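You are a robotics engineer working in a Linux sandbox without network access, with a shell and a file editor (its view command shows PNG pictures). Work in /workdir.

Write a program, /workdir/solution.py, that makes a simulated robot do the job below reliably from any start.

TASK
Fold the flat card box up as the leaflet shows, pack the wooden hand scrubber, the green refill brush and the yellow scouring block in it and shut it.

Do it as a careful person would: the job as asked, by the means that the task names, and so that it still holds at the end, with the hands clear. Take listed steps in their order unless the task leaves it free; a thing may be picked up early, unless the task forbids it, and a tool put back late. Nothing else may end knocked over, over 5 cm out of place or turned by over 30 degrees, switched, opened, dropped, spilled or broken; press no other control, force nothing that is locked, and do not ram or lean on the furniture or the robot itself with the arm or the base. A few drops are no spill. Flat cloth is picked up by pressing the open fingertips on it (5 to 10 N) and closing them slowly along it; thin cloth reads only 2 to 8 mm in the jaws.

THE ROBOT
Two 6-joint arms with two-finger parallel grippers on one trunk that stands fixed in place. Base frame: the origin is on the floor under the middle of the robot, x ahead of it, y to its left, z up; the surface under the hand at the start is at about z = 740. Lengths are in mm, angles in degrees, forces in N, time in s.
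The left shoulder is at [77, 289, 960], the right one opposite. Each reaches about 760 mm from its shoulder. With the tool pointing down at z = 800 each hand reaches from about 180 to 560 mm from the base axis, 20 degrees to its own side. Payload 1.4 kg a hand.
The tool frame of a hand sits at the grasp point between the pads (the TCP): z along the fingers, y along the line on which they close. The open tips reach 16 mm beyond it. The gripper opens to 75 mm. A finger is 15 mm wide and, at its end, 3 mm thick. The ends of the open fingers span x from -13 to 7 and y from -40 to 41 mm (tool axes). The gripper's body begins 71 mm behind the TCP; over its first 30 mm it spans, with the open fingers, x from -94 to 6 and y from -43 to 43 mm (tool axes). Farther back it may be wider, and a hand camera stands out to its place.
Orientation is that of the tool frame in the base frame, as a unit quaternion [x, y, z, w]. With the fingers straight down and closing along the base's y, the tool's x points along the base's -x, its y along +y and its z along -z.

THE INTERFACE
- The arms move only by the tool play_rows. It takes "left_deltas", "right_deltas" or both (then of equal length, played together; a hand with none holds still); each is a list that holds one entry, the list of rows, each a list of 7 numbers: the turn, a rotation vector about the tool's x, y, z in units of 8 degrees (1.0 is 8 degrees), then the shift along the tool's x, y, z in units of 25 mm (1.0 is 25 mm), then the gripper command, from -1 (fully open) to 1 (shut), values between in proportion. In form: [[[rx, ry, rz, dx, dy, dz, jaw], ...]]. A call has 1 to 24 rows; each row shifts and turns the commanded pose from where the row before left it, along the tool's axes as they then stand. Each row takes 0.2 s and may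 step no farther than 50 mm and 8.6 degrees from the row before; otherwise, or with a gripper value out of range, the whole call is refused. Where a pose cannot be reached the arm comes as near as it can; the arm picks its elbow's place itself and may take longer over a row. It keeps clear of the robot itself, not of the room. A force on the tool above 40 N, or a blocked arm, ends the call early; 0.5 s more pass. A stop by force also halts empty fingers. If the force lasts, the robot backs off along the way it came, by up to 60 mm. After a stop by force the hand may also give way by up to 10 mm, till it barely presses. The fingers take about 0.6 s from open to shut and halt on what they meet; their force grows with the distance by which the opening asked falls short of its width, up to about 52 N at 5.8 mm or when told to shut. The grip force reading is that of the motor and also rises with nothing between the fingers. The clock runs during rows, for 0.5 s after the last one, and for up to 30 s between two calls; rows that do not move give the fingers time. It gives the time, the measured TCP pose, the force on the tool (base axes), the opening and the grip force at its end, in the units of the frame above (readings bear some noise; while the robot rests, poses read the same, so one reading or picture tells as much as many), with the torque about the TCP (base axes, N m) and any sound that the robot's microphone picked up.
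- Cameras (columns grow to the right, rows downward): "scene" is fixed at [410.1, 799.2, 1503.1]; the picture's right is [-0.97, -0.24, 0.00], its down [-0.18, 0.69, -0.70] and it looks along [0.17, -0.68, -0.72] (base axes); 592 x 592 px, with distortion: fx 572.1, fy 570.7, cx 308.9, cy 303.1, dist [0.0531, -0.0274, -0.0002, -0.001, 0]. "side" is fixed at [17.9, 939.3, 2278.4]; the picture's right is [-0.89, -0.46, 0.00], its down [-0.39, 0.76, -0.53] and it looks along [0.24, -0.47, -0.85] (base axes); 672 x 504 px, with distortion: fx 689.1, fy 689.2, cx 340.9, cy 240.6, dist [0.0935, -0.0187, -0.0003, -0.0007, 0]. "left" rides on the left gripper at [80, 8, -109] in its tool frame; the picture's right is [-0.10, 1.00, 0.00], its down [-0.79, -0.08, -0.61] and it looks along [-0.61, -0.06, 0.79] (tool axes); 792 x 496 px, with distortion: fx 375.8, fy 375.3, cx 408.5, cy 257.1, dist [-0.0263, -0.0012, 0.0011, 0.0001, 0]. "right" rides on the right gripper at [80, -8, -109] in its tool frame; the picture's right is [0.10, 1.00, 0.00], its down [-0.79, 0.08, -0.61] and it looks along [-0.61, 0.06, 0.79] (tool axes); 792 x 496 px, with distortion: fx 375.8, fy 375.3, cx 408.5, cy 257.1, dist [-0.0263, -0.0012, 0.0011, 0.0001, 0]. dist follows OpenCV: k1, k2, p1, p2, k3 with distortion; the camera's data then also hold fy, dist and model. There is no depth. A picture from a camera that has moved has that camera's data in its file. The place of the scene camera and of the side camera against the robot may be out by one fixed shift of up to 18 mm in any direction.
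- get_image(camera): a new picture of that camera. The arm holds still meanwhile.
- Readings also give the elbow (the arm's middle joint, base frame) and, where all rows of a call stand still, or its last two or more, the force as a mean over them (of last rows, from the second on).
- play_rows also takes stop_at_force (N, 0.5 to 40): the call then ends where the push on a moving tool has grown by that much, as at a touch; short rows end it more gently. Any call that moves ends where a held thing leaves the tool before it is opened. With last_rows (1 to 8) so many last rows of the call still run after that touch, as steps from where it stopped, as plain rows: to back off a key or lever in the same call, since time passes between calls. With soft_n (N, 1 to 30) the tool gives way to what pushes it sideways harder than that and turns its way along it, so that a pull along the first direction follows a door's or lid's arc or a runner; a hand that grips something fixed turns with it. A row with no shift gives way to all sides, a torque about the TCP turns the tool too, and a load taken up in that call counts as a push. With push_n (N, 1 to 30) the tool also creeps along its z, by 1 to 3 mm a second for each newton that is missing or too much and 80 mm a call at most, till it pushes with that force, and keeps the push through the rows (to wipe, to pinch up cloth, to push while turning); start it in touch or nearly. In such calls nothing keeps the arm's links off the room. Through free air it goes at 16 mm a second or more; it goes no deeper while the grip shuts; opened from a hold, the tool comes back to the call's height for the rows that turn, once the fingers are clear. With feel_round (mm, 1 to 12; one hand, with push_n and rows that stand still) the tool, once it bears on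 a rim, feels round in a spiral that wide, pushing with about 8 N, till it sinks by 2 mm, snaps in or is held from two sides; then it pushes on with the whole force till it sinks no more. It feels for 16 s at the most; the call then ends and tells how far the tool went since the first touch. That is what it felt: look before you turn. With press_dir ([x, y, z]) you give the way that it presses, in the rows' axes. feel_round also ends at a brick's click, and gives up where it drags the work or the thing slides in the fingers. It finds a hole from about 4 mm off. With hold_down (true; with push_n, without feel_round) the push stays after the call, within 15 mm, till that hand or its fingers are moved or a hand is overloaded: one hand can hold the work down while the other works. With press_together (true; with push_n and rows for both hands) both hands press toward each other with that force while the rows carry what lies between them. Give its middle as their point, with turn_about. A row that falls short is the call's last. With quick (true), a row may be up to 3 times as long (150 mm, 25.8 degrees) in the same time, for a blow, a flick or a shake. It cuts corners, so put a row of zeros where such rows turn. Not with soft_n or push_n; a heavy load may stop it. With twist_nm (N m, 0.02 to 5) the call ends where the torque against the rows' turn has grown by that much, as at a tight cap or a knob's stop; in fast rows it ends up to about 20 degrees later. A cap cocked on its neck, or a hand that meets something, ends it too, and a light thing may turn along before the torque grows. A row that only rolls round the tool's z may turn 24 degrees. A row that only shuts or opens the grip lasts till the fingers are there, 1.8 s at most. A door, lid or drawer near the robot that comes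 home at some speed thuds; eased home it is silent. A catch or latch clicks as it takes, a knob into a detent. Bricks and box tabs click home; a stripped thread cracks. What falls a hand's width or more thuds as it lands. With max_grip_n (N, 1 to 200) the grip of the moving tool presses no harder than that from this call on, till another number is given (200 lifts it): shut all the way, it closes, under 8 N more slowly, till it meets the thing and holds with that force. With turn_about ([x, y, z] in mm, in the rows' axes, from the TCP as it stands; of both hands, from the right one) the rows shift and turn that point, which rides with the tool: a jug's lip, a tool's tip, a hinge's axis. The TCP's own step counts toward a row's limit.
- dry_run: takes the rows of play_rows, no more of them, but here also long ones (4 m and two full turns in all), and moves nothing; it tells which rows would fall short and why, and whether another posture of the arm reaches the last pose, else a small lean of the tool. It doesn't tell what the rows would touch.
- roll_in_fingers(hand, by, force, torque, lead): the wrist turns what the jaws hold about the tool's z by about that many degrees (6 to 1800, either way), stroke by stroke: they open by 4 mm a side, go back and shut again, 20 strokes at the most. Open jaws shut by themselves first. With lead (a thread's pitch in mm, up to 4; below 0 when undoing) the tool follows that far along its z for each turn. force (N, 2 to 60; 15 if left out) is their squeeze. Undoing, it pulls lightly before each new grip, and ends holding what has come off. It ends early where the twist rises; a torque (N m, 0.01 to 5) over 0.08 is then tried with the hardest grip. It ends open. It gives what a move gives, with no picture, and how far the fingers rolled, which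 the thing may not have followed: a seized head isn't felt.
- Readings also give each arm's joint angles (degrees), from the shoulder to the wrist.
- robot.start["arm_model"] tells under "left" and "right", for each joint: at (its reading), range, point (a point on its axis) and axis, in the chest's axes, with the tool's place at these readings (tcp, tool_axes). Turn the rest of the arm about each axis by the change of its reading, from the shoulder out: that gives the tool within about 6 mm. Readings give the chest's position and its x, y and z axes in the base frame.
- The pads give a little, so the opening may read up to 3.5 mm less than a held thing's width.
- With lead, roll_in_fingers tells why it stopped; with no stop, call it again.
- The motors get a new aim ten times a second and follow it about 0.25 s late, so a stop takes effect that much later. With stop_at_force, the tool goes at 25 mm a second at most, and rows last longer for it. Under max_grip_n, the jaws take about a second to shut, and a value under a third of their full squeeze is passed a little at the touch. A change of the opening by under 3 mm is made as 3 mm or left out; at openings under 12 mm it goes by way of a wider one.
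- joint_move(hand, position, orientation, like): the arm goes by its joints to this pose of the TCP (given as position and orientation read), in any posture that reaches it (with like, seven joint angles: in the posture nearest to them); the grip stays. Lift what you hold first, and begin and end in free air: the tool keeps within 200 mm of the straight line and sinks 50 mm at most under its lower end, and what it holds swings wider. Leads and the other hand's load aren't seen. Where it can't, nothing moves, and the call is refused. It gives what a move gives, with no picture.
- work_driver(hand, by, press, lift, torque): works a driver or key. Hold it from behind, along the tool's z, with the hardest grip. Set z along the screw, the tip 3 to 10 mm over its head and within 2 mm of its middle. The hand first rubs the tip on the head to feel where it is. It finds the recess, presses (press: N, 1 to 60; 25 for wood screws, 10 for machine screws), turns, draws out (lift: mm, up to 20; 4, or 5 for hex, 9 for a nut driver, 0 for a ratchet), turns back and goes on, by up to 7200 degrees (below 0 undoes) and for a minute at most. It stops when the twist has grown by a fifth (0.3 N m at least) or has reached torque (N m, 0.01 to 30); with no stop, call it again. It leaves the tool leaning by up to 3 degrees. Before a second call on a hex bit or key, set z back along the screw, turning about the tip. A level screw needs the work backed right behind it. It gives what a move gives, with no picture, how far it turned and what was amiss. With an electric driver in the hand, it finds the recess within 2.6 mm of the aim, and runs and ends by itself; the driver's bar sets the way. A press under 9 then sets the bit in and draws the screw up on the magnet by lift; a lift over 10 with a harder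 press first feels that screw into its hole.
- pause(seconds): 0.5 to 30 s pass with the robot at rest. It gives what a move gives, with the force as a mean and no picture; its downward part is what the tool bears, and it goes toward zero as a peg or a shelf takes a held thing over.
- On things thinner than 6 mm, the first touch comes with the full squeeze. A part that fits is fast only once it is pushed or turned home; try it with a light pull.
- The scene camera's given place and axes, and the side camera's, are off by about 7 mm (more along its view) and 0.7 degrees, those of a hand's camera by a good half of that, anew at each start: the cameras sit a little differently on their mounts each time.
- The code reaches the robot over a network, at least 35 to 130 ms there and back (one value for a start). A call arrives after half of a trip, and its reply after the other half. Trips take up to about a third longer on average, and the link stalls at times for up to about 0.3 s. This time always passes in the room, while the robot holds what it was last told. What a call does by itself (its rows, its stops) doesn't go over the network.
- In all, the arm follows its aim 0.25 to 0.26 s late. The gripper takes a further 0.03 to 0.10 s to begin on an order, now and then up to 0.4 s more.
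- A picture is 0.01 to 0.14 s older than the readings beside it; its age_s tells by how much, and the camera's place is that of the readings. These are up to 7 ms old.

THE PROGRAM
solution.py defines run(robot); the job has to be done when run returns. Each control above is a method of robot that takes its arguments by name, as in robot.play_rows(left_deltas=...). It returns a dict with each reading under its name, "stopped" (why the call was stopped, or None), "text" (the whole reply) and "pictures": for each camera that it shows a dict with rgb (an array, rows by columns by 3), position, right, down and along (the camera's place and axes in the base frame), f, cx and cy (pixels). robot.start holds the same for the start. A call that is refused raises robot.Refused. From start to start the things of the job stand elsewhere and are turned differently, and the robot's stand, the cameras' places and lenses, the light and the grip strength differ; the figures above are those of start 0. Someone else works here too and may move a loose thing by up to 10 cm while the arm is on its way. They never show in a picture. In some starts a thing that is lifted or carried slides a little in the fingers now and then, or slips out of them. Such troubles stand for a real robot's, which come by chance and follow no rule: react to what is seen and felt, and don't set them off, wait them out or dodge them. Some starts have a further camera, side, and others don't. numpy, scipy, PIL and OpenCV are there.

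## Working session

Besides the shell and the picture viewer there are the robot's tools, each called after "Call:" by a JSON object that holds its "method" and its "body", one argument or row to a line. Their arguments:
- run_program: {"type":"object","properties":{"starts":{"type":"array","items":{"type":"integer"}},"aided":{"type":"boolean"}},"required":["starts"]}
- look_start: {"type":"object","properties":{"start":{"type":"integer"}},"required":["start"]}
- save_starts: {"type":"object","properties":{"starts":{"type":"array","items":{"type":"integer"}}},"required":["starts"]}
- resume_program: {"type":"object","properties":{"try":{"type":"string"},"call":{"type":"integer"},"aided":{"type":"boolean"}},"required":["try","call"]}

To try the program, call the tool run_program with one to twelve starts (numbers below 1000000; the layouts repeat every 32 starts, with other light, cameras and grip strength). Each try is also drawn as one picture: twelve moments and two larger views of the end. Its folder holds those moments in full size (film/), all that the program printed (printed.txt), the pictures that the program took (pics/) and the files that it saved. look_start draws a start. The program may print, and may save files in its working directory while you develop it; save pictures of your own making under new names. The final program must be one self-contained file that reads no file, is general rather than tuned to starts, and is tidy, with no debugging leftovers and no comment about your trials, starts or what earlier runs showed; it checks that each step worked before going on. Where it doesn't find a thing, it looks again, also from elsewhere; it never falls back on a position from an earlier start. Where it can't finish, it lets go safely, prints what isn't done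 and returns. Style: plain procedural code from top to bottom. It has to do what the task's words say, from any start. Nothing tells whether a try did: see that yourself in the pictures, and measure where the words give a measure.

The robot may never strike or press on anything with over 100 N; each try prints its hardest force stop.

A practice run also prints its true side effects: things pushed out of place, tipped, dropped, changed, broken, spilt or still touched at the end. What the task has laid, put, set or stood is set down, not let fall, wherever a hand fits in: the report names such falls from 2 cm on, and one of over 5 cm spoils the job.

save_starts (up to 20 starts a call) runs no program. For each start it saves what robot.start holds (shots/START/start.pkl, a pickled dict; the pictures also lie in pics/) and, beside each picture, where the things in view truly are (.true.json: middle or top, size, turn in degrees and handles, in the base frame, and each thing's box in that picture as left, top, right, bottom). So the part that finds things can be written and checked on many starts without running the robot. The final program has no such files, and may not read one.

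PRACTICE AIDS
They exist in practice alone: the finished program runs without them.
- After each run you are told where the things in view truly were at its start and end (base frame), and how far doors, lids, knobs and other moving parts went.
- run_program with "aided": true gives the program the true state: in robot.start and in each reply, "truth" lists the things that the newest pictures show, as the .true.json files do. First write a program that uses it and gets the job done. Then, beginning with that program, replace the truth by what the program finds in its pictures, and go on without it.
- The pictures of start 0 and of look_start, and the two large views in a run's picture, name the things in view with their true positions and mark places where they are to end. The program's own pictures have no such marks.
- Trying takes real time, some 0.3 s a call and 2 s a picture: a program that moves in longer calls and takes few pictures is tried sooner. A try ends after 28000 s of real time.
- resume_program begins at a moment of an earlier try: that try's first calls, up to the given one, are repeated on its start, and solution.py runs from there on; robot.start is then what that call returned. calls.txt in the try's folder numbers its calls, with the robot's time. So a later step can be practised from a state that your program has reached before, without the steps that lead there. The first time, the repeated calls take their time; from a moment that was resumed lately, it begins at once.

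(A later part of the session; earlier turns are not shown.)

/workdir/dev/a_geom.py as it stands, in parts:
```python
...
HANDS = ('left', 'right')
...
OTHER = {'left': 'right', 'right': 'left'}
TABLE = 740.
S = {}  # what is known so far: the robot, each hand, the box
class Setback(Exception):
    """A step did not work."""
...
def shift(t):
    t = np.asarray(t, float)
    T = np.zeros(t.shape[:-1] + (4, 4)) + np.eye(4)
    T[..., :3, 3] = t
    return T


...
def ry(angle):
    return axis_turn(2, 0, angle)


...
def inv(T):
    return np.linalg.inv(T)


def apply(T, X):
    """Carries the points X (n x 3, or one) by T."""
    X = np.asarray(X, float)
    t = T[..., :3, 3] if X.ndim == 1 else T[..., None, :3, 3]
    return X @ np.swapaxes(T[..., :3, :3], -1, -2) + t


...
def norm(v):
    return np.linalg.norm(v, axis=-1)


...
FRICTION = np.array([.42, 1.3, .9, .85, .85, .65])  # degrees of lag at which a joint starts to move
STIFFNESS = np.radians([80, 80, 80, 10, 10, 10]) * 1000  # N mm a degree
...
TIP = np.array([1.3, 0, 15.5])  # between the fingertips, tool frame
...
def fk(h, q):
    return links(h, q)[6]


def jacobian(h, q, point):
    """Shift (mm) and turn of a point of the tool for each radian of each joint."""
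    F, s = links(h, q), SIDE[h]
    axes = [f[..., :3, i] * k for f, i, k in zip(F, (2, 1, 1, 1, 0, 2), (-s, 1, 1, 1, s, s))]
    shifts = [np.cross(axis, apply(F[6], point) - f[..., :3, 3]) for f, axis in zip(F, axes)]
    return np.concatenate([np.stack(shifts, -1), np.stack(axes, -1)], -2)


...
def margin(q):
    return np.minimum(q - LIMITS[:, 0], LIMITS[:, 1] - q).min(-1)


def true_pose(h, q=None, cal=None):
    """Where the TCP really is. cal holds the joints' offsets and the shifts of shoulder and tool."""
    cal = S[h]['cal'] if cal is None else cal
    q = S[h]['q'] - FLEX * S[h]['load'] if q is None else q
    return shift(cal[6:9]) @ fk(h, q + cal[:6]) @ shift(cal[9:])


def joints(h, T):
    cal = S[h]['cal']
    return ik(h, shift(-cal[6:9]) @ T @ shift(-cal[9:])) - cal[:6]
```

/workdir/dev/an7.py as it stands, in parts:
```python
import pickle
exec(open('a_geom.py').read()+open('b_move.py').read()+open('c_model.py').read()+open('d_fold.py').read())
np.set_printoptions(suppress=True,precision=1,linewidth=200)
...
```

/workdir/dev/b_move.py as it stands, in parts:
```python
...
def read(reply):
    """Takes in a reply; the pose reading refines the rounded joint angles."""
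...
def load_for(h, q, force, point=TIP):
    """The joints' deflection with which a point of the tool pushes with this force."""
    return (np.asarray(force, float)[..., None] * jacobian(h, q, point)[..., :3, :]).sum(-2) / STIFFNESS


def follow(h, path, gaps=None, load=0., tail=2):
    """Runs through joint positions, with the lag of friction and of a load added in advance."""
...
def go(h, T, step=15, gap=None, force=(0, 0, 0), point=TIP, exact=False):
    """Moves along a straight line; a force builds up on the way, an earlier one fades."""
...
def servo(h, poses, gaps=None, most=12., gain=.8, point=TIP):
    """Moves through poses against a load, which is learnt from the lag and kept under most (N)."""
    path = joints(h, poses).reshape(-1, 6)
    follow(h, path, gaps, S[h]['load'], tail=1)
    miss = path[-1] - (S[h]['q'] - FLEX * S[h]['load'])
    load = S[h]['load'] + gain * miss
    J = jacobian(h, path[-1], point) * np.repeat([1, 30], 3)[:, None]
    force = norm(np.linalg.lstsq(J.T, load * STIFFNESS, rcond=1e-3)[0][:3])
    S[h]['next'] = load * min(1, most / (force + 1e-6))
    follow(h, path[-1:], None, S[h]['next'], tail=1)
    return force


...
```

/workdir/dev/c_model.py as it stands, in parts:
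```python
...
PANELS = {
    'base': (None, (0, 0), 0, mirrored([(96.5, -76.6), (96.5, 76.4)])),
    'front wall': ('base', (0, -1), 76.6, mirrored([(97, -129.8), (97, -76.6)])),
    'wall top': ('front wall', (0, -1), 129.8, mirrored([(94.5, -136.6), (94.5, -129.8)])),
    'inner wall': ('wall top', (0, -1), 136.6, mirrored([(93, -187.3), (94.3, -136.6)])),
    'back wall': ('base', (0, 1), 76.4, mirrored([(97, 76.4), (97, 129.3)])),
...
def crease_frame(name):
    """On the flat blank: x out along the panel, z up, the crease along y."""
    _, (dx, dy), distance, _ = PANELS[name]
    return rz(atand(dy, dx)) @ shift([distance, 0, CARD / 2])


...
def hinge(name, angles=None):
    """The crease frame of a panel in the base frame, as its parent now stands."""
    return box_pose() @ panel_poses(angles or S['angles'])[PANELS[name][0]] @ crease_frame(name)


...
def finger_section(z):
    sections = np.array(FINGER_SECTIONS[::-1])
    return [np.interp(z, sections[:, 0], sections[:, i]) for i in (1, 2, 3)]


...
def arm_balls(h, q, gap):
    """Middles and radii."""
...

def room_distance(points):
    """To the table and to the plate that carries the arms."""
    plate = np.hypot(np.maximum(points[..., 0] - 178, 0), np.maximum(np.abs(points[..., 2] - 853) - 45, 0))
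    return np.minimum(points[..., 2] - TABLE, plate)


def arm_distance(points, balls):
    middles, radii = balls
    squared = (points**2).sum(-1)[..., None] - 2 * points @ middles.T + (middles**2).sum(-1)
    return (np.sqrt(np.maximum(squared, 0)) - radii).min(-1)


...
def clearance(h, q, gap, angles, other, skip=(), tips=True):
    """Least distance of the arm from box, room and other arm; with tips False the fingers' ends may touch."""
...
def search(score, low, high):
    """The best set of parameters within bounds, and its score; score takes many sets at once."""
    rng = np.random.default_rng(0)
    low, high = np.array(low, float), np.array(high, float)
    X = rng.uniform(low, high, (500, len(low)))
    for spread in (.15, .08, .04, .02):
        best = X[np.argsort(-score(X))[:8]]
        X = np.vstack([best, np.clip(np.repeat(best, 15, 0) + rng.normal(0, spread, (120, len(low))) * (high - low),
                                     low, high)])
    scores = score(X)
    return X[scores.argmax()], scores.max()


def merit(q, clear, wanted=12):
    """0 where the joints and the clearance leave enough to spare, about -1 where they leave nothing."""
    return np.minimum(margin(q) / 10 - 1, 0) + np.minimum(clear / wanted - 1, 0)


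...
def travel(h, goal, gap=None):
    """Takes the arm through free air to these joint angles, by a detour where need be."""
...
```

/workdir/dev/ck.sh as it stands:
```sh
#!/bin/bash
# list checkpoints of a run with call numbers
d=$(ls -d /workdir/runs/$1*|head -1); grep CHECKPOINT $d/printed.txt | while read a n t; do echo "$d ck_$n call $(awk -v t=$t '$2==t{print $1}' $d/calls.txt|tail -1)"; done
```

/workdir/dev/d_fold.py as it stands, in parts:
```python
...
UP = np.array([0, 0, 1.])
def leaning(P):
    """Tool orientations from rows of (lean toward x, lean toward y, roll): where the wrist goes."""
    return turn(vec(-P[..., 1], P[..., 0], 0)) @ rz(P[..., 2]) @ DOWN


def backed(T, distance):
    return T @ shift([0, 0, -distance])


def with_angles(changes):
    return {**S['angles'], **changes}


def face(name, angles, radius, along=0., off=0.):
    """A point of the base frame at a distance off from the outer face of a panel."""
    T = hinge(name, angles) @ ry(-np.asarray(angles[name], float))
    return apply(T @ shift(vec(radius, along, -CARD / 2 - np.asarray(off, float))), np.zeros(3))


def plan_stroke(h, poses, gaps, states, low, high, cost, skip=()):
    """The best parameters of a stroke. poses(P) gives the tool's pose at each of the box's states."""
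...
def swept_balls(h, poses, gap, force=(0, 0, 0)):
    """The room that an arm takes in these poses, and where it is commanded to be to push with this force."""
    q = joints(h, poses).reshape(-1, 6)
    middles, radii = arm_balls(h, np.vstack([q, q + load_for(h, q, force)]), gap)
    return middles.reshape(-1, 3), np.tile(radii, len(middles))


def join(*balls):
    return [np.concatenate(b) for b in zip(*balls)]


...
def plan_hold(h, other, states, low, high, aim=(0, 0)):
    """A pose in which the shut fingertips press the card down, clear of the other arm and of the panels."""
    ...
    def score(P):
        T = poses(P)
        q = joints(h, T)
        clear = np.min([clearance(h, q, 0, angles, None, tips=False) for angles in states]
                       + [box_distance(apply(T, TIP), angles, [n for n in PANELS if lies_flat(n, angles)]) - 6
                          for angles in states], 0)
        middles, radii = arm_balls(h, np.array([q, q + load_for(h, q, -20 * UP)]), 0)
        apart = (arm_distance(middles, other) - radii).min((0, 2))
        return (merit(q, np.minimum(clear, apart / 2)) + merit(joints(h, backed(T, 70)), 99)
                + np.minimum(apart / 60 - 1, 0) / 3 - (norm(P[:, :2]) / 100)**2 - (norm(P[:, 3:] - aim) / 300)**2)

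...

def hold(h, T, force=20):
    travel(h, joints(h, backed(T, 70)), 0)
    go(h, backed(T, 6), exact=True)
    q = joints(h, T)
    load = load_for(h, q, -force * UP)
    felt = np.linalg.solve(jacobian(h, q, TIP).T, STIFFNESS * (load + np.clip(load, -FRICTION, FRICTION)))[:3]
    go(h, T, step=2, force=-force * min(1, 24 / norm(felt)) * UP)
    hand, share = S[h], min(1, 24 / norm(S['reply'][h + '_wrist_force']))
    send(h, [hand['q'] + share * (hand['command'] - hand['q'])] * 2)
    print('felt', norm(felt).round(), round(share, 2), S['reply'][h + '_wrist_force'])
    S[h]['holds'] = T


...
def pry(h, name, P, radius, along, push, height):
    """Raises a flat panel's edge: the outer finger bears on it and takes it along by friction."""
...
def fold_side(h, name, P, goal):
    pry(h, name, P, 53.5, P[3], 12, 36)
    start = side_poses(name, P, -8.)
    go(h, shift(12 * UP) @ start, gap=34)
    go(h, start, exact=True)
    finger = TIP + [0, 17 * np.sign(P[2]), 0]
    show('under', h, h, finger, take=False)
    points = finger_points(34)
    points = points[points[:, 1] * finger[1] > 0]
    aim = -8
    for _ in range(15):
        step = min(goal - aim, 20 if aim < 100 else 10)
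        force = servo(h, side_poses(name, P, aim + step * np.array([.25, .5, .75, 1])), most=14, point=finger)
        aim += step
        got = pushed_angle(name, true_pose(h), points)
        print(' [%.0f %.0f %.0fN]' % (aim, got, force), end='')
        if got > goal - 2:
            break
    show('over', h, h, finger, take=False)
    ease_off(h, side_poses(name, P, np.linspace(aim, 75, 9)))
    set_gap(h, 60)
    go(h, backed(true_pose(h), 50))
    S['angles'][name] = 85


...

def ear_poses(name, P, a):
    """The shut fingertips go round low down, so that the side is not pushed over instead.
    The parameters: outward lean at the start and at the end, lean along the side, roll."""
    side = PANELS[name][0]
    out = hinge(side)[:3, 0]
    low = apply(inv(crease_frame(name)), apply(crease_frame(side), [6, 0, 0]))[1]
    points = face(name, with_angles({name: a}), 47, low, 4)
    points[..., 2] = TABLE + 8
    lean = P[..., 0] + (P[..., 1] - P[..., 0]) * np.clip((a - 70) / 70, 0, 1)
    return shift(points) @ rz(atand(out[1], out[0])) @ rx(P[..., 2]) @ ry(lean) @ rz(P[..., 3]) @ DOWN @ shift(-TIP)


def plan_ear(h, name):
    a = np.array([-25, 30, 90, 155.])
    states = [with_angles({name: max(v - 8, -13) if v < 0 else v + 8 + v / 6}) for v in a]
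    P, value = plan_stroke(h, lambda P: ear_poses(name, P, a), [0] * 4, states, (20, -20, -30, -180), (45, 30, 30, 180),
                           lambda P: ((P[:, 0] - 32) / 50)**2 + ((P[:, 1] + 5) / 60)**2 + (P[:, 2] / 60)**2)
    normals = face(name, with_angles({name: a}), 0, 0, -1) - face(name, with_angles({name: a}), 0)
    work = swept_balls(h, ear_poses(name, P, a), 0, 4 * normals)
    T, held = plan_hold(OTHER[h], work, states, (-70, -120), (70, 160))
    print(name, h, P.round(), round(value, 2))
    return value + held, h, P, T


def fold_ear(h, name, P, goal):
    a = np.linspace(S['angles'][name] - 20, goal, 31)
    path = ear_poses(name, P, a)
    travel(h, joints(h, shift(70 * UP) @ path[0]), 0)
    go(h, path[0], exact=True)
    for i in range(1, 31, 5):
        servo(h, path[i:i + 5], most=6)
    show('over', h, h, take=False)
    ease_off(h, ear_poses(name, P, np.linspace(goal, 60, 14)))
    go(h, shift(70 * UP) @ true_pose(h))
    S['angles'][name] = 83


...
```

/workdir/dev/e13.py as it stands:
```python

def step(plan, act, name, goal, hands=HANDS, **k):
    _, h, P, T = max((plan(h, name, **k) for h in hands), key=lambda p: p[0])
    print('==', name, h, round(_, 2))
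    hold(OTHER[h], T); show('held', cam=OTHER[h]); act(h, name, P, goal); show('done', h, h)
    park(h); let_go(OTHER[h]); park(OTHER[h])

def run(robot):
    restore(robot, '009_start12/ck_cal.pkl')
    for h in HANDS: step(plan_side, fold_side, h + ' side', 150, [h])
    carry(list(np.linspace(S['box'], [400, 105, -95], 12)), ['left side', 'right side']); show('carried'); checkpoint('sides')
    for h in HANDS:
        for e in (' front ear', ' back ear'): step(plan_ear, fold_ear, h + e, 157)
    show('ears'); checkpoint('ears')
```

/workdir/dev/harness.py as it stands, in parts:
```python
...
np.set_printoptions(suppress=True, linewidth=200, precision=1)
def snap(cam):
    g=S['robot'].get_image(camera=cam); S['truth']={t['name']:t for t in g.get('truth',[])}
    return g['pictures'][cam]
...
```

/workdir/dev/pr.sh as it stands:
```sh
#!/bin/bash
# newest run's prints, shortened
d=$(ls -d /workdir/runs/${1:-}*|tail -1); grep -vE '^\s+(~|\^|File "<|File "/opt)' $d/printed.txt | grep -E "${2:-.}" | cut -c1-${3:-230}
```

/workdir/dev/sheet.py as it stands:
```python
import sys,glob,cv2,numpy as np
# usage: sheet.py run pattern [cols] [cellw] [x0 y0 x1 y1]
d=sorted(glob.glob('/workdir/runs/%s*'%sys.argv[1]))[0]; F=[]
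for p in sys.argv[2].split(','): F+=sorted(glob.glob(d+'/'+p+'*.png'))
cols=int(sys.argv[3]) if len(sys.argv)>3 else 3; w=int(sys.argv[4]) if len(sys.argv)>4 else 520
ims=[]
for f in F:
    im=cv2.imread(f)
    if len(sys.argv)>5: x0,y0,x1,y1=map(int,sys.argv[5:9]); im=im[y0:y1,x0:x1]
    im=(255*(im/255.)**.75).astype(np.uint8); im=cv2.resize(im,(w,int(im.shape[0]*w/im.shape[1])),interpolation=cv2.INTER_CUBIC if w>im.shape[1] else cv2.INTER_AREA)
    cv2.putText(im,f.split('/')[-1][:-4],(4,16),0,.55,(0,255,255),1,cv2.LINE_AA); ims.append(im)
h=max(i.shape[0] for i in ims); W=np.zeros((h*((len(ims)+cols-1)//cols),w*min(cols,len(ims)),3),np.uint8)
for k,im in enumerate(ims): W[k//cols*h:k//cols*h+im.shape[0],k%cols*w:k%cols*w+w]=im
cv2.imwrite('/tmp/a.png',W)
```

View /tmp/a.png

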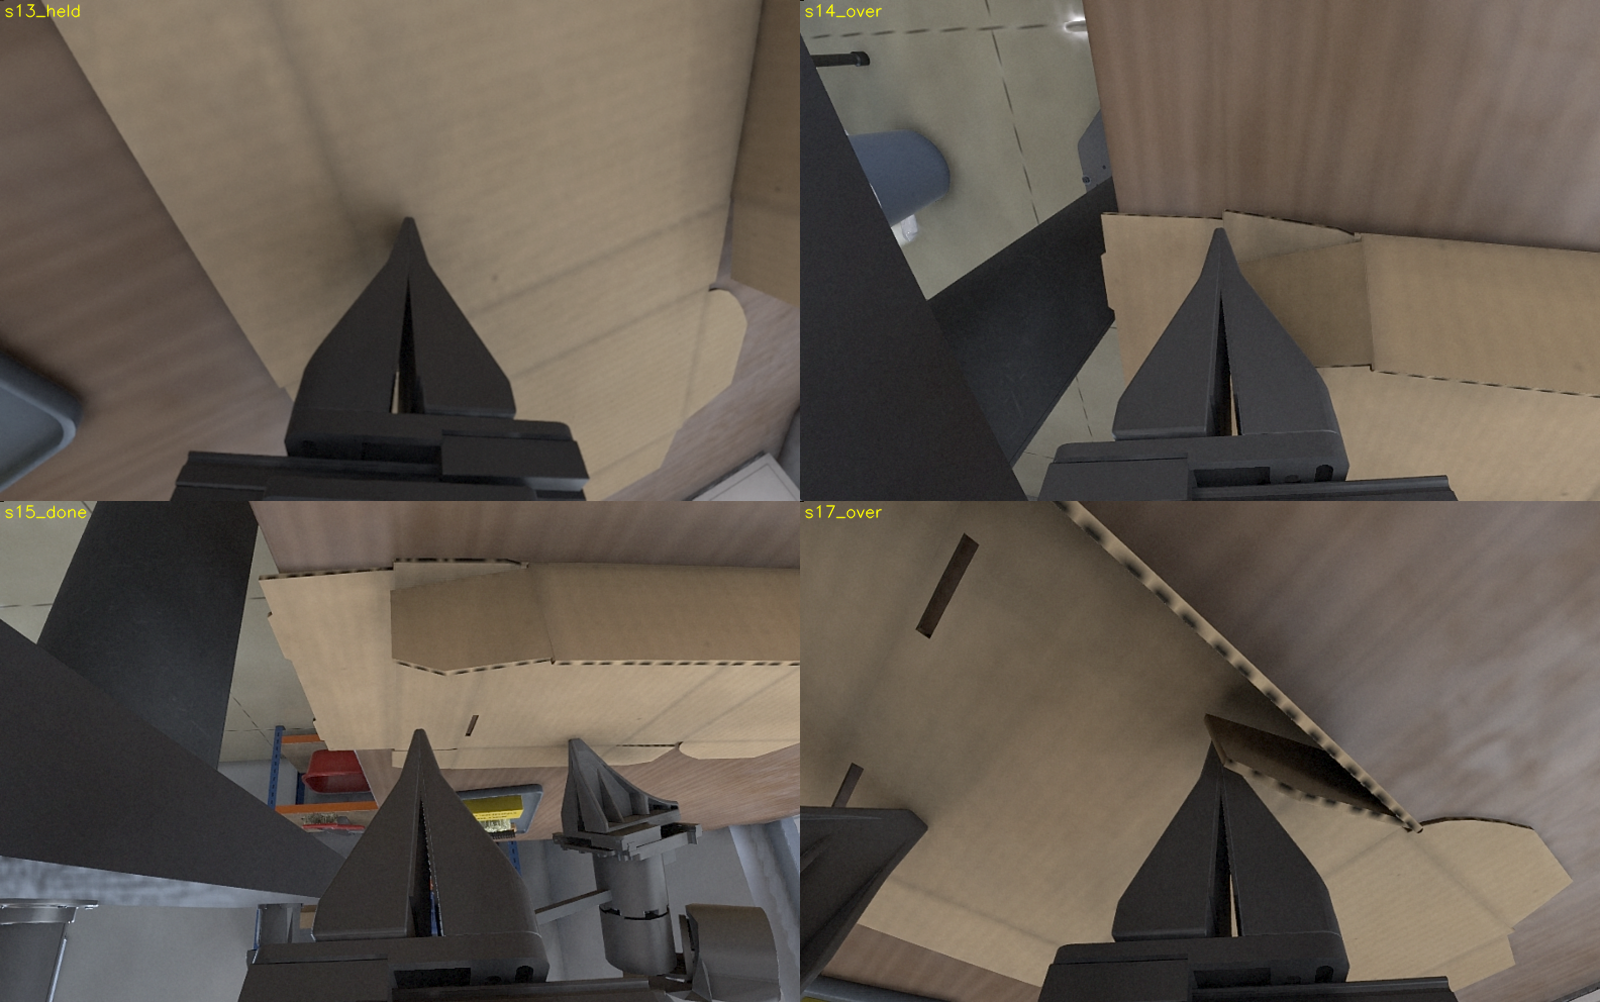

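```bash
cd /workdir/dev; python3 - <<'E'
s=open('harness.py').read()
s=s.replace("def snap(cam):","import builtins\ndef print(*a,**k):\n    if os.getcwd()=='/tmp/mock': return builtins.print(*a,**k)\n    with open('log.txt','a') as f: builtins.print(*a,**k,file=f)\ndef snap(cam):")
open('harness.py','w').write(s)
s=open('pr.sh').read().replace("$d/printed.txt","$d/log.txt"); open('pr.sh','w').write(s)
s=open('ck.sh').read().replace("$d/printed.txt","$d/log.txt"); open('ck.sh','w').write(s)
s=open('d_fold.py').read()
s=s.replace("""    P, value = plan_stroke(h, lambda P: ear_poses(name, P, a), [0] * 4, states, (20, -20, -30, -180), (45, 30, 30, 180),
                           lambda P: ((P[:, 0] - 32) / 50)**2 + ((P[:, 1] + 5) / 60)**2 + (P[:, 2] / 60)**2)
""","""    early, (x0, x1, thick) = np.array([0, 35, 70.]), finger_section(-29)
    corners = [(x, y, -29) for x in (x0, x1) for y in (-thick, thick)]

    def cost(P):
        spare = -apply(inv(hinge(name) @ ry(-early)) @ ear_poses(name, P[:, None], early), corners)[..., 2].max(2)
        return (np.maximum([15, 13, 6] - spare, 0).max(1) / 10
                + ((P[:, 0] - 30) / 60)**2 + ((P[:, 1] + 5) / 60)**2 + (P[:, 2] / 70)**2)

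    P, value = plan_stroke(h, lambda P: ear_poses(name, P, a), [0] * 4, states, (10, -20, -35, -180), (50, 30, 35, 180), cost)
""")
s=s.replace("""        return (merit(q, np.minimum(clear, apart / 2)) + merit(joints(h, backed(T, 70)), 99)
""","""        J = np.swapaxes(jacobian(h, q, TIP), -1, -2)
        friction = norm(np.linalg.pinv(J)[:, :3].reshape(-1, 3, 6) @ np.diag(STIFFNESS * FRICTION))
        return (merit(q, np.minimum(clear, apart / 2)) + merit(joints(h, backed(T, 70)), 99) - norm(friction) / 25 + .25
""")
s=s.replace("def hold(h, T, force=20):","def hold(h, T, against=(0, 0, 0), force=20):")
s=s.replace("""    go(h, T, step=2, force=-force * min(1, 24 / norm(felt)) * UP)
    hand, share = S[h], min(1, 24 / norm(S['reply'][h + '_wrist_force']))
""","""    go(h, T, step=2, force=-force * min(1, 25 / norm(felt)) * UP)
    if norm(against):
        follow(h, [q], load=S[h]['load'] + load_for(h, q, against))
    hand, share = S[h], min(1, 28 / norm(S['reply'][h + '_wrist_force']))
""")
s=s.replace("pry(h, name, P, 53.5, P[3], 12, 36)","pry(h, name, P, 53.5, P[3], 8, 36)")
open('d_fold.py','w').write(s)
s=open('b_move.py').read()
s=s.replace("""    load = S[h]['load'] + gain * miss
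""","""    if norm(apply(fk(h, path[-1]), point) - apply(true_pose(h, cal=np.zeros(12)), point)) > 22:
        raise Setback(f'the {h} hand met more than a crease')
    load = S[h]['load'] + gain * miss
""")
open('b_move.py','w').write(s)
s=open('e13.py').read()
s=s.replace("hold(OTHER[h], T);","hold(OTHER[h], T, hinge(name)[:3, 0] * 2.5 * name.endswith('side'));")
open('e13.py','w').write(s)
E
./mk.sh a_geom.py b_move.py c_model.py d_fold.py harness.py e13.py; python3 mock.py 12 | grep -E "^(hold|left|right|==|MOCK|felt)" | cut -c1-100
```

```text
hold right [14. -6. 42. 63. -0.] -0.22
left side left [ 8.  1.  1.  0. 38.] -0.0
== left side left -0.22
felt 25.0 1 [-0.5, -0.2, -0.2]
hold left [-10. -24. 108. -47. -36.] -0.38
right side right [ 8. -1. -1.  0. 38.] -0.0
== right side right -0.38
felt 27.0 1 [0.2, -0.1, -0.4]
hold right [  40.    5. -180.   30.   64.] -0.48
left front ear left [ 36.  -8. -35. -95.] -0.79
hold left [-28.  -6. 102. -35.  -2.] -1.92
left front ear right [  10.  -10.  -31. -158.] -9.85
== left front ear left -1.27
felt 24.0 1 [-0.5, -0.2, -0.2]
hold right [  23.  -20.  180.   -8. -118.] -0.5
left back ear left [ 27. -20.   0. -53.] -0.69
hold left [ -42.  -14.  135.  -70. -104.] -0.7
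left back ear right [ 10.  -8. -35. 156.] -15.5
== left back ear left -1.19
felt 25.0 1 [-0.5, -0.2, -0.2]
MOCK: limit left [-1. 78. 23. 88. 62. 27.]
MOCK: limit left [-1. 78. 23. 88. 62. 27.]
MOCK: limit left [-1. 78. 23. 88. 62. 27.]
hold right [ 43. -13. 154.  21.  95.] -1.24
right front ear left [ 25. -20.  18.  -3.] -0.33
hold left [  -9.   -4. -171.  -63.  117.] -0.45
right front ear right [ 50. -10.  14. 178.] -0.78
== right front ear right -1.23
felt 24.0 1 [0.2, -0.1, -0.4]
hold right [  44.  -17.  165.   63. -107.] -0.83
right back ear left [ 16. -15.  33.  59.] -4.98
hold left [ -1. -18. 130. -16. -20.] -0.17
right back ear right [ 41.   7.  -6. 100.] -0.08
== right back ear right -0.25
felt 26.0 1 [0.2, -0.1, -0.4]
MOCK: limit right [37. 84. 19. 76. 82. 32.]
MOCK: limit right [37. 82. 23. 74. 83. 32.]
```

```bash
cd /workdir/dev; cat > off.py <<'E'
import pickle,sys,time
exec(''.join(open('/workdir/dev/'+f).read() for f in ('a_geom.py','b_move.py','c_model.py','d_fold.py')))
np.set_printoptions(suppress=True,precision=1,linewidth=200)
for h in HANDS: S[h]=dict(cal=np.zeros(12),q=np.array([-30,0,95,70,90,0.]),gap=0,load=np.zeros(6))
S['angles']={n:0. for n in PANELS}; S['box']=np.array([400,105,-95.])
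E
cat > an8.py <<'E'
exec(open('off.py').read())
S['angles'].update({'left side':86,'right side':86})
for name,P in (('left back ear',[40,-5,0,-90.]),('left back ear',[27,-20,0,-53.]),('left front ear',[36,-8,-35,-95.]),('left front ear',[40,-8,0,90.]),('left front ear',[30,-8,0,-20.])):
    h='left'; P=np.array(P); a=np.array([-25,30,90,155.]); T=ear_poses(name,P,a); q=joints(h,T)
    early=np.array([0,35,70.]); x0,x1,thick=finger_section(-29); corners=[(x,y,-29) for x in (x0,x1) for y in (-thick,thick)]
    print(name,P,margin(q),q[:,5],[clearance(h,q[i],0,with_angles({name: max(v - 8, -13) if v < 0 else v + 8 + v / 6}),None,(),False).round() for i,v in enumerate(a)],
      -apply(inv(hinge(name)@ry(-early))@ear_poses(name,P,early),corners)[...,2].max(1))
E
python3 an8.py
```

```text
left back ear [ 40.  -5.   0. -90.] [ 8.6 15.6 38.7 39.1] [-10.6  -4.4   4.2  14.1] [np.float64(25.0), np.float64(22.0), np.float64(1.0), np.float64(17.0)] [21.9 14.6  3.9]
left back ear [ 27. -20.   0. -53.] [22.4 25.  38.6 33.9] [28.9 34.4 42.7 54.9] [np.float64(18.0), np.float64(19.0), np.float64(5.0), np.float64(12.0)] [9.7 9.7 0.5]
left front ear [ 36.  -8. -35. -95.] [16.2 10.8 16.4 34. ] [-25.1 -10.4   5.2  17.2] [np.float64(10.0), np.float64(5.0), np.float64(5.0), np.float64(17.0)] [15.  10.1  1.1]
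left front ear [40. -8.  0. 90.] [-35.9 -50.4 -52.7 -38.8] [ 153.9  168.4 -170.7 -156.8] [np.float64(25.0), np.float64(20.0), np.float64(2.0), np.float64(20.0)] [21.9 14.6  3.9]
left front ear [ 30.  -8.   0. -20.] [42.8 37.8 44.9 35.3] [49.2 59.4 73.1 82.7] [np.float64(23.0), np.float64(17.0), np.float64(-8.0), np.float64(-6.0)] [14.8  8.2 -0.9]
```

```bash
cd /workdir/dev; python3 - <<'E'
s=open('d_fold.py').read()
a=s.index('def ear_poses'); b=s.index('def fold_ear')
s=s[:a]+'''def ear_poses(name, P, a):
    """The shut fingertips go round low down. The parameters are the tool's leans and roll, at 0 and at 155."""
    low = apply(inv(crease_frame(name)), apply(crease_frame(PANELS[name][0]), [6, 0, 0]))[1]
    points = face(name, with_angles({name: a}), 47, low, 4)
    points[..., 2] = TABLE + 8
    late = np.clip(np.asarray(a) / 155, 0, 1)[..., None]
    return shift(points) @ leaning(P[..., :3] * (1 - late) + (P[..., 3:] + P[..., :3] * [0, 0, 1]) * late) @ shift(-TIP)


def plan_ear(h, name):
    """The fingers must meet the ear at its lower edge: higher up they would push the side over instead."""
    a = np.array([-30, 0, 30, 55, 110, 155.])
    x0, x1, thick = finger_section(-29)
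    corners = [(x, y, -29) for x in (x0, x1) for y in (-thick, thick)]

    def cost(P):
        spare = -apply(inv(hinge(name) @ ry(-a)) @ ear_poses(name, P[:, None], a), corners)[..., 2].max(2)
        return np.maximum([4, 11, 10, 5, -8, -2] - spare, 0).max(1) / 10 + ((P / [120, 120, 999, 90, 90, 400])**2).sum(1)

    P, value = plan_stroke(h, lambda P: ear_poses(name, P, a), [0] * 6, [S['angles']] * 6, (-45, -45, -180, -40, -40, -120),
                           (45, 45, 180, 40, 40, 120), cost, [name])
    normals = face(name, with_angles({name: a}), 0, 0, -1) - face(name, with_angles({name: a}), 0)
    work = swept_balls(h, ear_poses(name, P, a), 0, 4 * normals)
    T, held = plan_hold(OTHER[h], work, [with_angles({name: v}) for v in a[1::2]], (-70, -120), (70, 160))
    print(name, h, P.round(), round(value, 2))
    return value + held, h, P, T


'''+s[b:]
s=s.replace("""    travel(h, joints(h, shift(70 * UP) @ path[0]), 0)
    go(h, path[0], exact=True)""","""    travel(h, joints(h, backed(path[0], 60)), 0)
    go(h, path[0], exact=True)""")
s=s.replace("""    go(h, shift(70 * UP) @ true_pose(h))
    S['angles'][name] = 83""","""    go(h, backed(true_pose(h), 60))
    S['angles'][name] = 83""")
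open('d_fold.py','w').write(s)
s=open('c_model.py').read()
s=s.replace("for spread in (.15, .08, .04, .02):","for spread in (.2, .12, .08, .05, .03, .02):")
open('c_model.py','w').write(s)
E
./mk.sh a_geom.py b_move.py c_model.py d_fold.py harness.py e13.py; time python3 mock.py 12 | grep -E "^(hold|left|right|==|MOCK)" | cut -c1-100 | tail -22
```

```text
right side right [ 8.  0. -1. -1. 38.] -0.0
== right side right -0.38
hold right [ 25.  -7. 122.  37.  36.] -0.34
left front ear left [-14.  35. 104. -23. -23. -33.] -0.25
hold left [ -7.  -0. 180. -70.  94.] -1.74
left front ear right [-17. -19.  93.  -1. -21.  29.] -3.37
== left front ear left -0.59
hold right [  18.   -7. -103.   24.  -14.] -0.2
left back ear left [ -1.  42.  44.  13.   1. -78.] -0.18
hold left [  -2.  -22.   12.   20. -119.] -0.42
left back ear right [-28. -42.  17. -18.  -6. -71.] -4.96
== left back ear left -0.39
hold right [  47.    2. -180.   29.   82.] -1.49
right front ear left [ -12.  -25. -106.   -4.   19.  -19.] -0.61
hold left [-20.  -4.  54. -48.  16.] -0.29
right front ear right [ 11. -45. 153. -37.   3. -83.] -0.39
== right front ear right -0.68
hold right [  33.   -7. -160.   69. -112.] -0.63
right back ear left [-35. -21.  28.   2.  -6.   8.] -2.1
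hold left [-17. -12. 105. -33. -15.] -0.19
right back ear right [ -0. -34. -53.   0.   2.  38.] -0.22
== right back ear right -0.42
real	0m17.437s
user	0m12.375s
sys	0m5.263s
```

Call:
{"method": "resume_program", "body": {
  "try": "009_start12",
  "call": 28,
  "aided": true
}}

```text
start 12: the program crashed; ended at 166 s after 69 calls; force stops 0; side effects: order box is still touched; picture: runs/026_start12/film.png
truly, at the start (base frame, mm): flat card box middle [370.0, 119.0, 741.0], turned -96.0 degrees; wooden hand scrubber middle [410.0, -338.0, 754.0], turned 14.0 degrees; flat card box inside top [372.0, 119.0, 743.0], turned -96.0 degrees; green refill brush middle [397.0, -254.0, 754.0], turned -170.0 degrees; yellow scouring block middle [379.0, -171.0, 754.0], turned 7.0 degrees; flat card box right front ear middle [255.0, 7.0, 741.0], turned to -0.0 degrees (shut 90.0, open 0.0); flat card box front wall middle [267.0, 130.0, 741.0], turned to -0.0 degrees (shut 90.0, open 0.0); flat card box right side middle [357.0, -3.0, 741.0], turned to 0.0 degrees (shut 90.0, open 0.0); flat card box wall top middle [237.0, 133.0, 741.0], turned to -0.0 degrees (shut 90.0, open 0.0); flat card box inner wall middle [208.0, 136.0, 741.0], turned to -0.0 degrees (shut 90.0, open 0.0); flat card box right back ear middle [459.0, -14.0, 741.0], turned to 0.0 degrees (shut 90.0, open 0.0); grey order tray middle [395.0, -254.0, 746.0], turned 10.0 degrees; flat card box left front ear middle [281.0, 252.0, 741.0], turned to -0.0 degrees (shut 90.0, open 0.0); flat card box back wall middle [473.0, 108.0, 741.0], turned to -0.0 degrees (shut 90.0, open 0.0); flat card box left side middle [383.0, 242.0, 741.0], turned to 0.0 degrees (shut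 90.0, open 0.0); flat card box left back ear middle [485.0, 231.0, 741.0], turned to 0.0 degrees (shut 90.0, open 0.0)
truly, at the end (base frame, mm): flat card box middle [371.0, 120.0, 741.0], turned -96.0 degrees; wooden hand scrubber middle [410.0, -338.0, 754.0], turned 14.0 degrees; flat card box inside top [373.0, 120.0, 743.0], turned -96.0 degrees; green refill brush middle [397.0, -254.0, 754.0], turned -170.0 degrees; yellow scouring block middle [379.0, -171.0, 754.0], turned 7.0 degrees; flat card box front wall middle [268.0, 131.0, 742.0], turned to 0.0 degrees (shut 90.0, open 0.0); flat card box left front ear middle [281.0, 234.0, 768.0], turned to -12.1 degrees (shut 90.0, open 0.0); flat card box left side middle [381.0, 217.0, 768.0], turned to 86.5 degrees (shut 90.0, open 0.0); flat card box wall top middle [238.0, 134.0, 742.0], turned to -0.0 degrees (shut 90.0, open 0.0); flat card box inner wall middle [209.0, 137.0, 742.0], turned to -0.0 degrees (shut 90.0, open 0.0); flat card box back wall middle [474.0, 109.0, 741.0], turned to -0.0 degrees (shut 90.0, open 0.0); flat card box right front ear middle [256.0, 8.0, 742.0], turned to 0.0 degrees (shut 90.0, open 0.0); flat card box left back ear middle [483.0, 213.0, 768.0], turned to -12.1 degrees (shut 90.0, open 0.0); flat card box right side middle [358.0, -3.0, 742.0], turned to 0.0 degrees (shut 90.0, open 0.0); flat card box right back ear middle [460.0, -13.0, 742.0], turned to 0.0 degrees (shut 90.0, open 0.0); flat card box lid middle [571.0, 99.0, 741.0], turned to 0.0 degrees (shut 90.0, open 0.0)
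truly, parts that move: flat card box right front ear turns from 90 (shut) to 0 (open) degrees: -0 at the start, -0 to -0 on the way, 0 at the end; flat card box front wall turns from 90 (shut) to 0 (open) degrees: -0 at the start, -0 to -0 on the way, 0 at the end; flat card box right side turns from 90 (shut) to 0 (open) degrees: 0 at the start, 0 to 0 on the way, 0 at the end; flat card box wall top turns from 90 (shut) to 0 (open) degrees: -0 at the start, -0 to -0 on the way, -0 at the end; flat card box inner wall turns from 90 (shut) to 0 (open) degrees: -0 at the start, -0 to -0 on the way, -0 at the end; flat card box right back ear turns from 90 (shut) to 0 (open) degrees: 0 at the start, 0 to 0 on the way, 0 at the end; flat card box left front ear turns from 90 (shut) to 0 (open) degrees: -0 at the start, -30.3 to -0 on the way, -12.1 at the end; flat card box back wall turns from 90 (shut) to 0 (open) degrees: -0 at the start, -0 to -0 on the way, -0 at the end
Traceback (most recent call last):
  File "solution.py", line 799, in run
    for h in HANDS: step(plan_side, fold_side, h + ' side', 150, [h])
                    ~~~~^^^^^^^^^^^^^^^^^^^^^^^^^^^^^^^^^^^^^^^^^^^^^
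  File "solution.py", line 794, in step
    hold(OTHER[h], T, hinge(name)[:3, 0] * 2.5 * name.endswith('side')); show('held', cam=OTHER[h]); act(h, name, P, goal); show('done', h, h)
    ~~~~^^^^^^^^^^^^^^^^^^^^^^^^^^^^^^^^^^^^^^^^^^^^^^^^^^^^^^^^^^^^^^^
  File "solution.py", line 558, in hold
    go(h, T, step=2, force=-force * min(1, 25 / norm(felt)) * UP)
    ~~^^^^^^^^^^^^^^^^^^^^^^^^^^^^^^^^^^^^^^^^^^^^^^^^^^^^^^^^^^^
  File "solution.py", line 270, in go
    follow(h, path, None if gap is None else [gap], load)
    ~~~~~~^^^^^^^^^^^^^^^^^^^^^^^^^^^^^^^^^^^^^^^^^^^^^^^
  File "solution.py", line 245, in follow
    send(h, commands + commands[-1:] * tail, gaps)
    ~~~~^^^^^^^^^^^^^^^^^^^^^^^^^^^^^^^^^^^^^^^^^^
  File "solution.py", line 227, in send
    raise Setback(f'the {h} arm was held up')
<run_path>.Setback: the left arm was held up
```

```bash
cd /workdir/dev; ./pr.sh 026 "^(==|felt|pried|done|carr|gap|STOP|.*over box)" 400 | sed 's/\[.*\]over/over/' | cut -c1-140; ./ck.sh 026
```

```text
== left side left -0.2
felt 25.0 1 [-3.0, -5.0, 25.6]
hover box [370, 119, 741] -96.0 t0  tip [-154.1   -2.2   42.4] F [-0.   0.2  2. ]
pried box [370, 119, 741] -96.0 t0 LS=8 tip [-100.7   -2.7   34.4] F [ 0.5 -1.1 -1.9]
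 over box [370, 119, 741] -96.0 t0 LS=148 LF=-30 LB=-30 tip [-58.3  -0.4  27.4] F [-4.8  2.1 10.4]
done box [370, 119, 741] -96.0 t0 LS=87 LF=-12 LB=-12 tip [-130.9   -3.9   88.8] F [ 0.6 -0.  -1.9]
== right side right -0.37
STOP None ["left hand out of reach, approached as far as the arm can: row 3 (row 3: the arm would meet the robot's body; short by 17.0 mm an
```

```bash
cd /workdir/dev; python3 - <<'E'
s=open('c_model.py').read()
a=s.index('def room_distance'); b=s.index('def arm_distance')
s=s[:a]+'''def plate_distance(points):
    """To the plate that carries the arms."""
    return np.hypot(np.maximum(points[..., 0] - 178, 0), np.maximum(np.abs(points[..., 2] - 853) - 45, 0))


def room_distance(points):
    return np.minimum(points[..., 2] - TABLE, plate_distance(points))


'''+s[b:]
open('c_model.py','w').write(s)
s=open('d_fold.py').read()
s=s.replace("""        middles, radii = arm_balls(h, np.array([q, q + load_for(h, q, -20 * UP)]), 0)
""","""        pressed = q + load_for(h, q, -24 * UP)
        middles, radii = arm_balls(h, np.array([q, pressed]), 0)
        clear = np.minimum(clear, (plate_distance(middles) - radii).min((0, 2)) - 5)
""")
s=s.replace("merit(joints(h, backed(T, 70)), 99) - norm(friction) / 25 + .25","merit(joints(h, backed(T, 70)), 99) + merit(pressed, 99) / 2 - norm(friction) / 25 + .25")
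s=s.replace("pry(h, name, P, 53.5, P[3], 8, 36)","pry(h, name, P, 53.5, P[3], 10, 36)")
open('d_fold.py','w').write(s)
E
./mk.sh a_geom.py b_move.py c_model.py d_fold.py harness.py e13.py; python3 mock.py 12 | grep -E "^(==|MOCK)" | cut -c1-100
```

```text
== left side left -0.2
== right side right -0.42
== left front ear left -0.57
== left back ear left -0.39
== right front ear right -0.68
== right back ear right -0.41
```

Call:
{"method": "resume_program", "body": {
  "try": "009_start12",
  "call": 28,
  "aided": true
}}

```text
start 12: the program ran to its end; ended at 520 s after 278 calls; force stops 0; side effects: none; picture: runs/027_start12/film.png
truly, at the start (base frame, mm): flat card box middle [370.0, 119.0, 741.0], turned -96.0 degrees; wooden hand scrubber middle [410.0, -338.0, 754.0], turned 14.0 degrees; flat card box inside top [372.0, 119.0, 743.0], turned -96.0 degrees; green refill brush middle [397.0, -254.0, 754.0], turned -170.0 degrees; yellow scouring block middle [379.0, -171.0, 754.0], turned 7.0 degrees; flat card box right front ear middle [255.0, 7.0, 741.0], turned to -0.0 degrees (shut 90.0, open 0.0); flat card box front wall middle [267.0, 130.0, 741.0], turned to -0.0 degrees (shut 90.0, open 0.0); flat card box right side middle [357.0, -3.0, 741.0], turned to 0.0 degrees (shut 90.0, open 0.0); flat card box wall top middle [237.0, 133.0, 741.0], turned to -0.0 degrees (shut 90.0, open 0.0); flat card box inner wall middle [208.0, 136.0, 741.0], turned to -0.0 degrees (shut 90.0, open 0.0); flat card box right back ear middle [459.0, -14.0, 741.0], turned to 0.0 degrees (shut 90.0, open 0.0); grey order tray middle [395.0, -254.0, 746.0], turned 10.0 degrees; flat card box left front ear middle [281.0, 252.0,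 741.0], turned to -0.0 degrees (shut 90.0, open 0.0); flat card box back wall middle [473.0, 108.0, 741.0], turned to -0.0 degrees (shut 90.0, open 0.0); flat card box left side middle [383.0, 242.0, 741.0], turned to 0.0 degrees (shut 90.0, open 0.0); flat card box left back ear middle [485.0, 231.0, 741.0], turned to 0.0 degrees (shut 90.0, open 0.0)
truly, at the end (base frame, mm): flat card box middle [398.0, 106.0, 742.0], turned -95.0 degrees; wooden hand scrubber middle [410.0, -338.0, 754.0], turned 14.0 degrees; flat card box inside top [399.0, 106.0, 743.0], turned -95.0 degrees; green refill brush middle [397.0, -254.0, 754.0], turned -170.0 degrees; yellow scouring block middle [379.0, -171.0, 754.0], turned 7.0 degrees; grey order tray middle [395.0, -254.0, 746.0], turned 10.0 degrees; flat card box left front ear middle [330.0, 189.0, 776.0], turned to 86.1 degrees (shut 90.0, open 0.0); flat card box left side middle [408.0, 210.0, 767.0], turned to 72.5 degrees (shut 90.0, open 0.0); tea towel middle [591.0, 582.0, 760.0], its own corners [[704.0, 507.0, 769.0], [704.0, 656.0, 745.0], [490.0, 656.0, 745.0], [482.0, 511.0, 764.0]], 25% lying open; flat card box left back ear middle [479.0, 175.0, 776.0], turned to 88.4 degrees (shut 90.0, open 0.0); white towel tub middle [593.0, 580.0, 765.0], turned -90.0 degrees; flat card box wall top middle [265.0, 119.0, 742.0], turned to -0.0 degrees (shut 90.0, open 0.0); flat card box front wall middle [295.0, 116.0, 742.0], turned to 0.0 degrees (shut 90.0, open 0.0); flat card box inner wall middle [236.0, 121.0, 742.0], turned to -0.0 degrees (shut 90.0, open 0.0)
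truly, parts that move: flat card box right front ear turns from 90 (shut) to 0 (open) degrees: -0 at the start, -0 to -0 on the way, 0 at the end; flat card box front wall turns from 90 (shut) to 0 (open) degrees: -0 at the start, -0 to -0 on the way, 0 at the end; flat card box right side turns from 90 (shut) to 0 (open) degrees: 0 at the start, 0 to 9.5 on the way, -0 at the end; flat card box wall top turns from 90 (shut) to 0 (open) degrees: -0 at the start, -0 to -0 on the way, -0 at the end; flat card box inner wall turns from 90 (shut) to 0 (open) degrees: -0 at the start, -0 to -0 on the way, -0 at the end; flat card box right back ear turns from 90 (shut) to 0 (open) degrees: 0 at the start, 0 to 0.7 on the way, 0 at the end; flat card box left front ear turns from 90 (shut) to 0 (open) degrees: -0 at the start, -38.9 to 159.2 on the way, 86.1 at the end; flat card box back wall turns from 90 (shut) to 0 (open) degrees: -0 at the start, -0.1 to 0.8 on the way, 0 at the end
```

```bash
cd /workdir/dev; ./pr.sh 027 "^(==|felt|pried|done|carr|gap|STOP|.*over box)" 400 | sed 's/\[.*\]over/over/' | cut -c1-140; ./ck.sh 027
```

```text
== left side left -0.2
felt 25.0 1 [-1.6, -5.7, 25.7]
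hover box [370, 119, 741] -96.0 t0  tip [-154.1   -3.2   42.1] F [ 0.3 -0.1  2.8]
pried box [370, 119, 741] -96.0 t0 LS=44 tip [-136.4    0.5   37.3] F [-9.3 -0.5  0.5]
 over box [370, 120, 741] -96.0 t0 LS=150 LF=-39 LB=-39 tip [-58.2  -4.   25.9] F [-5.1 -5.7  9.2]
done box [370, 120, 741] -96.0 t0 LS=88 LF=-17 LB=-17 tip [-129.9   -3.2   91.2] F [-0.1 -0.2 -2.2]
== right side right -0.42
felt 25.0 1 [-1.0, 4.1, 24.7]
hover box [370, 120, 741] -96.0 t0 LS=88 LF=-17 LB=-17 tip [151.4  -2.2  44.3] F [ 3.6 -2.5  0.5]
pried box [369, 121, 741] -97.0 t0 LS=88 RS=10 LF=-17 LB=-17 tip [149.5  -4.5   8.4] F [17.6 -3.6  0. ]
 over box [369, 120, 741] -97.0 t0 LS=88 LF=-17 LB=-17 tip [63.1 -1.4 21.9] F [ 0.4 -0.3  1.6]
done box [369, 120, 741] -97.0 t0 LS=88 LF=-17 LB=-17 MOVED tip [125.9   0.3  87.5] F [-3.1  3.2 -1.3]
carry left left side [-0. -0.  1.] -0.0
gap 2.0
carried box [397, 106, 742] -95.0 t0 LS=88 LF=-17 LB=-17 MOVED
== left front ear left -0.52
felt 24.0 1 [-1.2, -1.7, 26.0]
over box [397, 106, 741] -95.0 t0 LS=78 LF=159 LB=-17 tip [-76.  -34.8   6.4] F [ 0.5 -0.6  1. ]
done box [397, 106, 741] -95.0 t0 LS=77 LF=86 LB=-17 tip [ -69.3 -117.1   68.6] F [ 1.3 -0.2 -2.1]
== left back ear left -0.38
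felt 25.0 1 [0.3, -0.9, 24.6]
over box [397, 106, 741] -95.0 t0 LS=72 LF=86 LB=162 tip [-76.2  29.9   6.8] F [ 1.5  5.6 -2.7]
done box [397, 106, 741] -95.0 t0 LS=72 LF=86 LB=88 tip [-92.7 100.7  64.2] F [ 1.5 -7.6  0.9]
== right front ear right -5.86
felt 24.0 1 [-5.5, 1.6, 25.9]
over box [397, 106, 742] -95.0 t0 LS=72 LB=88 tip [101.4 -32.1   8.5] F [ 5.1 -4.8  1.7]
done box [397, 107, 742] -96.0 t0 LS=72 LB=88 MOVED tip [131.4 -68.4  50.5] F [-0.6 -1.1 -2.1]
== right back ear right -5.39
felt 26.0 1 [-2.2, 2.1, 26.9]
over box [397, 106, 741] -96.0 t0 LS=72 LF=86 LB=88 tip [102.8  32.5   7.7] F [-3.   2.1  0.4]
done box [398, 106, 741] -95.0 t0 LS=72 LF=86 LB=88 MOVED tip [133.7  67.8  48.3] F [-3.   1.3 -2.6]
/workdir/runs/027_start12 ck_sides call 165
/workdir/runs/027_start12 ck_ears call 306
```

```bash
cd /workdir/dev; ./pr.sh 027 "^(under| \[|hold)" 260 | head -6; ./pr.sh 025 "^(under| \[|hold)" 260 | head -2;  python3 sheet.py 027 s07,s08,s09,s10 2 700
```

```text
hold right [15. -7. 37. 50. -5.] -0.2
under box [370, 120, 741] -96.0 t0 LS=18 tip [-159.6    1.     3.2] F [-0.1 -0.5 -2.4]
 [12 15 2N] [32 31 2N] [52 45 5N] [72 64 6N] [92 93 6N] [112 114 6N] [122 123 4N] [132 132 3N] [142 139 4N] [150 144 7N] [150 146 8N] [150 148 9N] [150 150 9N]over box [370, 120, 741] -96.0 t0 LS=150 LF=-39 LB=-39 tip [-58.2  -4.   25.9] F [-5.1 -5.7  9.2]
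hold left [-13.  -0.  94. -49.  55.] -0.42
under box [369, 121, 741] -97.0 t0 LS=88 LF=-17 LB=-17 tip [157.6  -0.1   3.6] F [-3.2  3.  -1.8]
 [12 10 5N] [32 35 3N] [52 51 4N] [72 71 3N] [92 91 3N] [112 111 3N] [122 122 3N] [132 132 4N] [142 142 1N] [150 151 3N]over box [369, 120, 741] -97.0 t0 LS=88 LF=-17 LB=-17 tip [63.1 -1.4 21.9] F [ 0.4 -0.3  1.6]grep: /workdir/runs/025_start12/log.txt: No such file or directory
```

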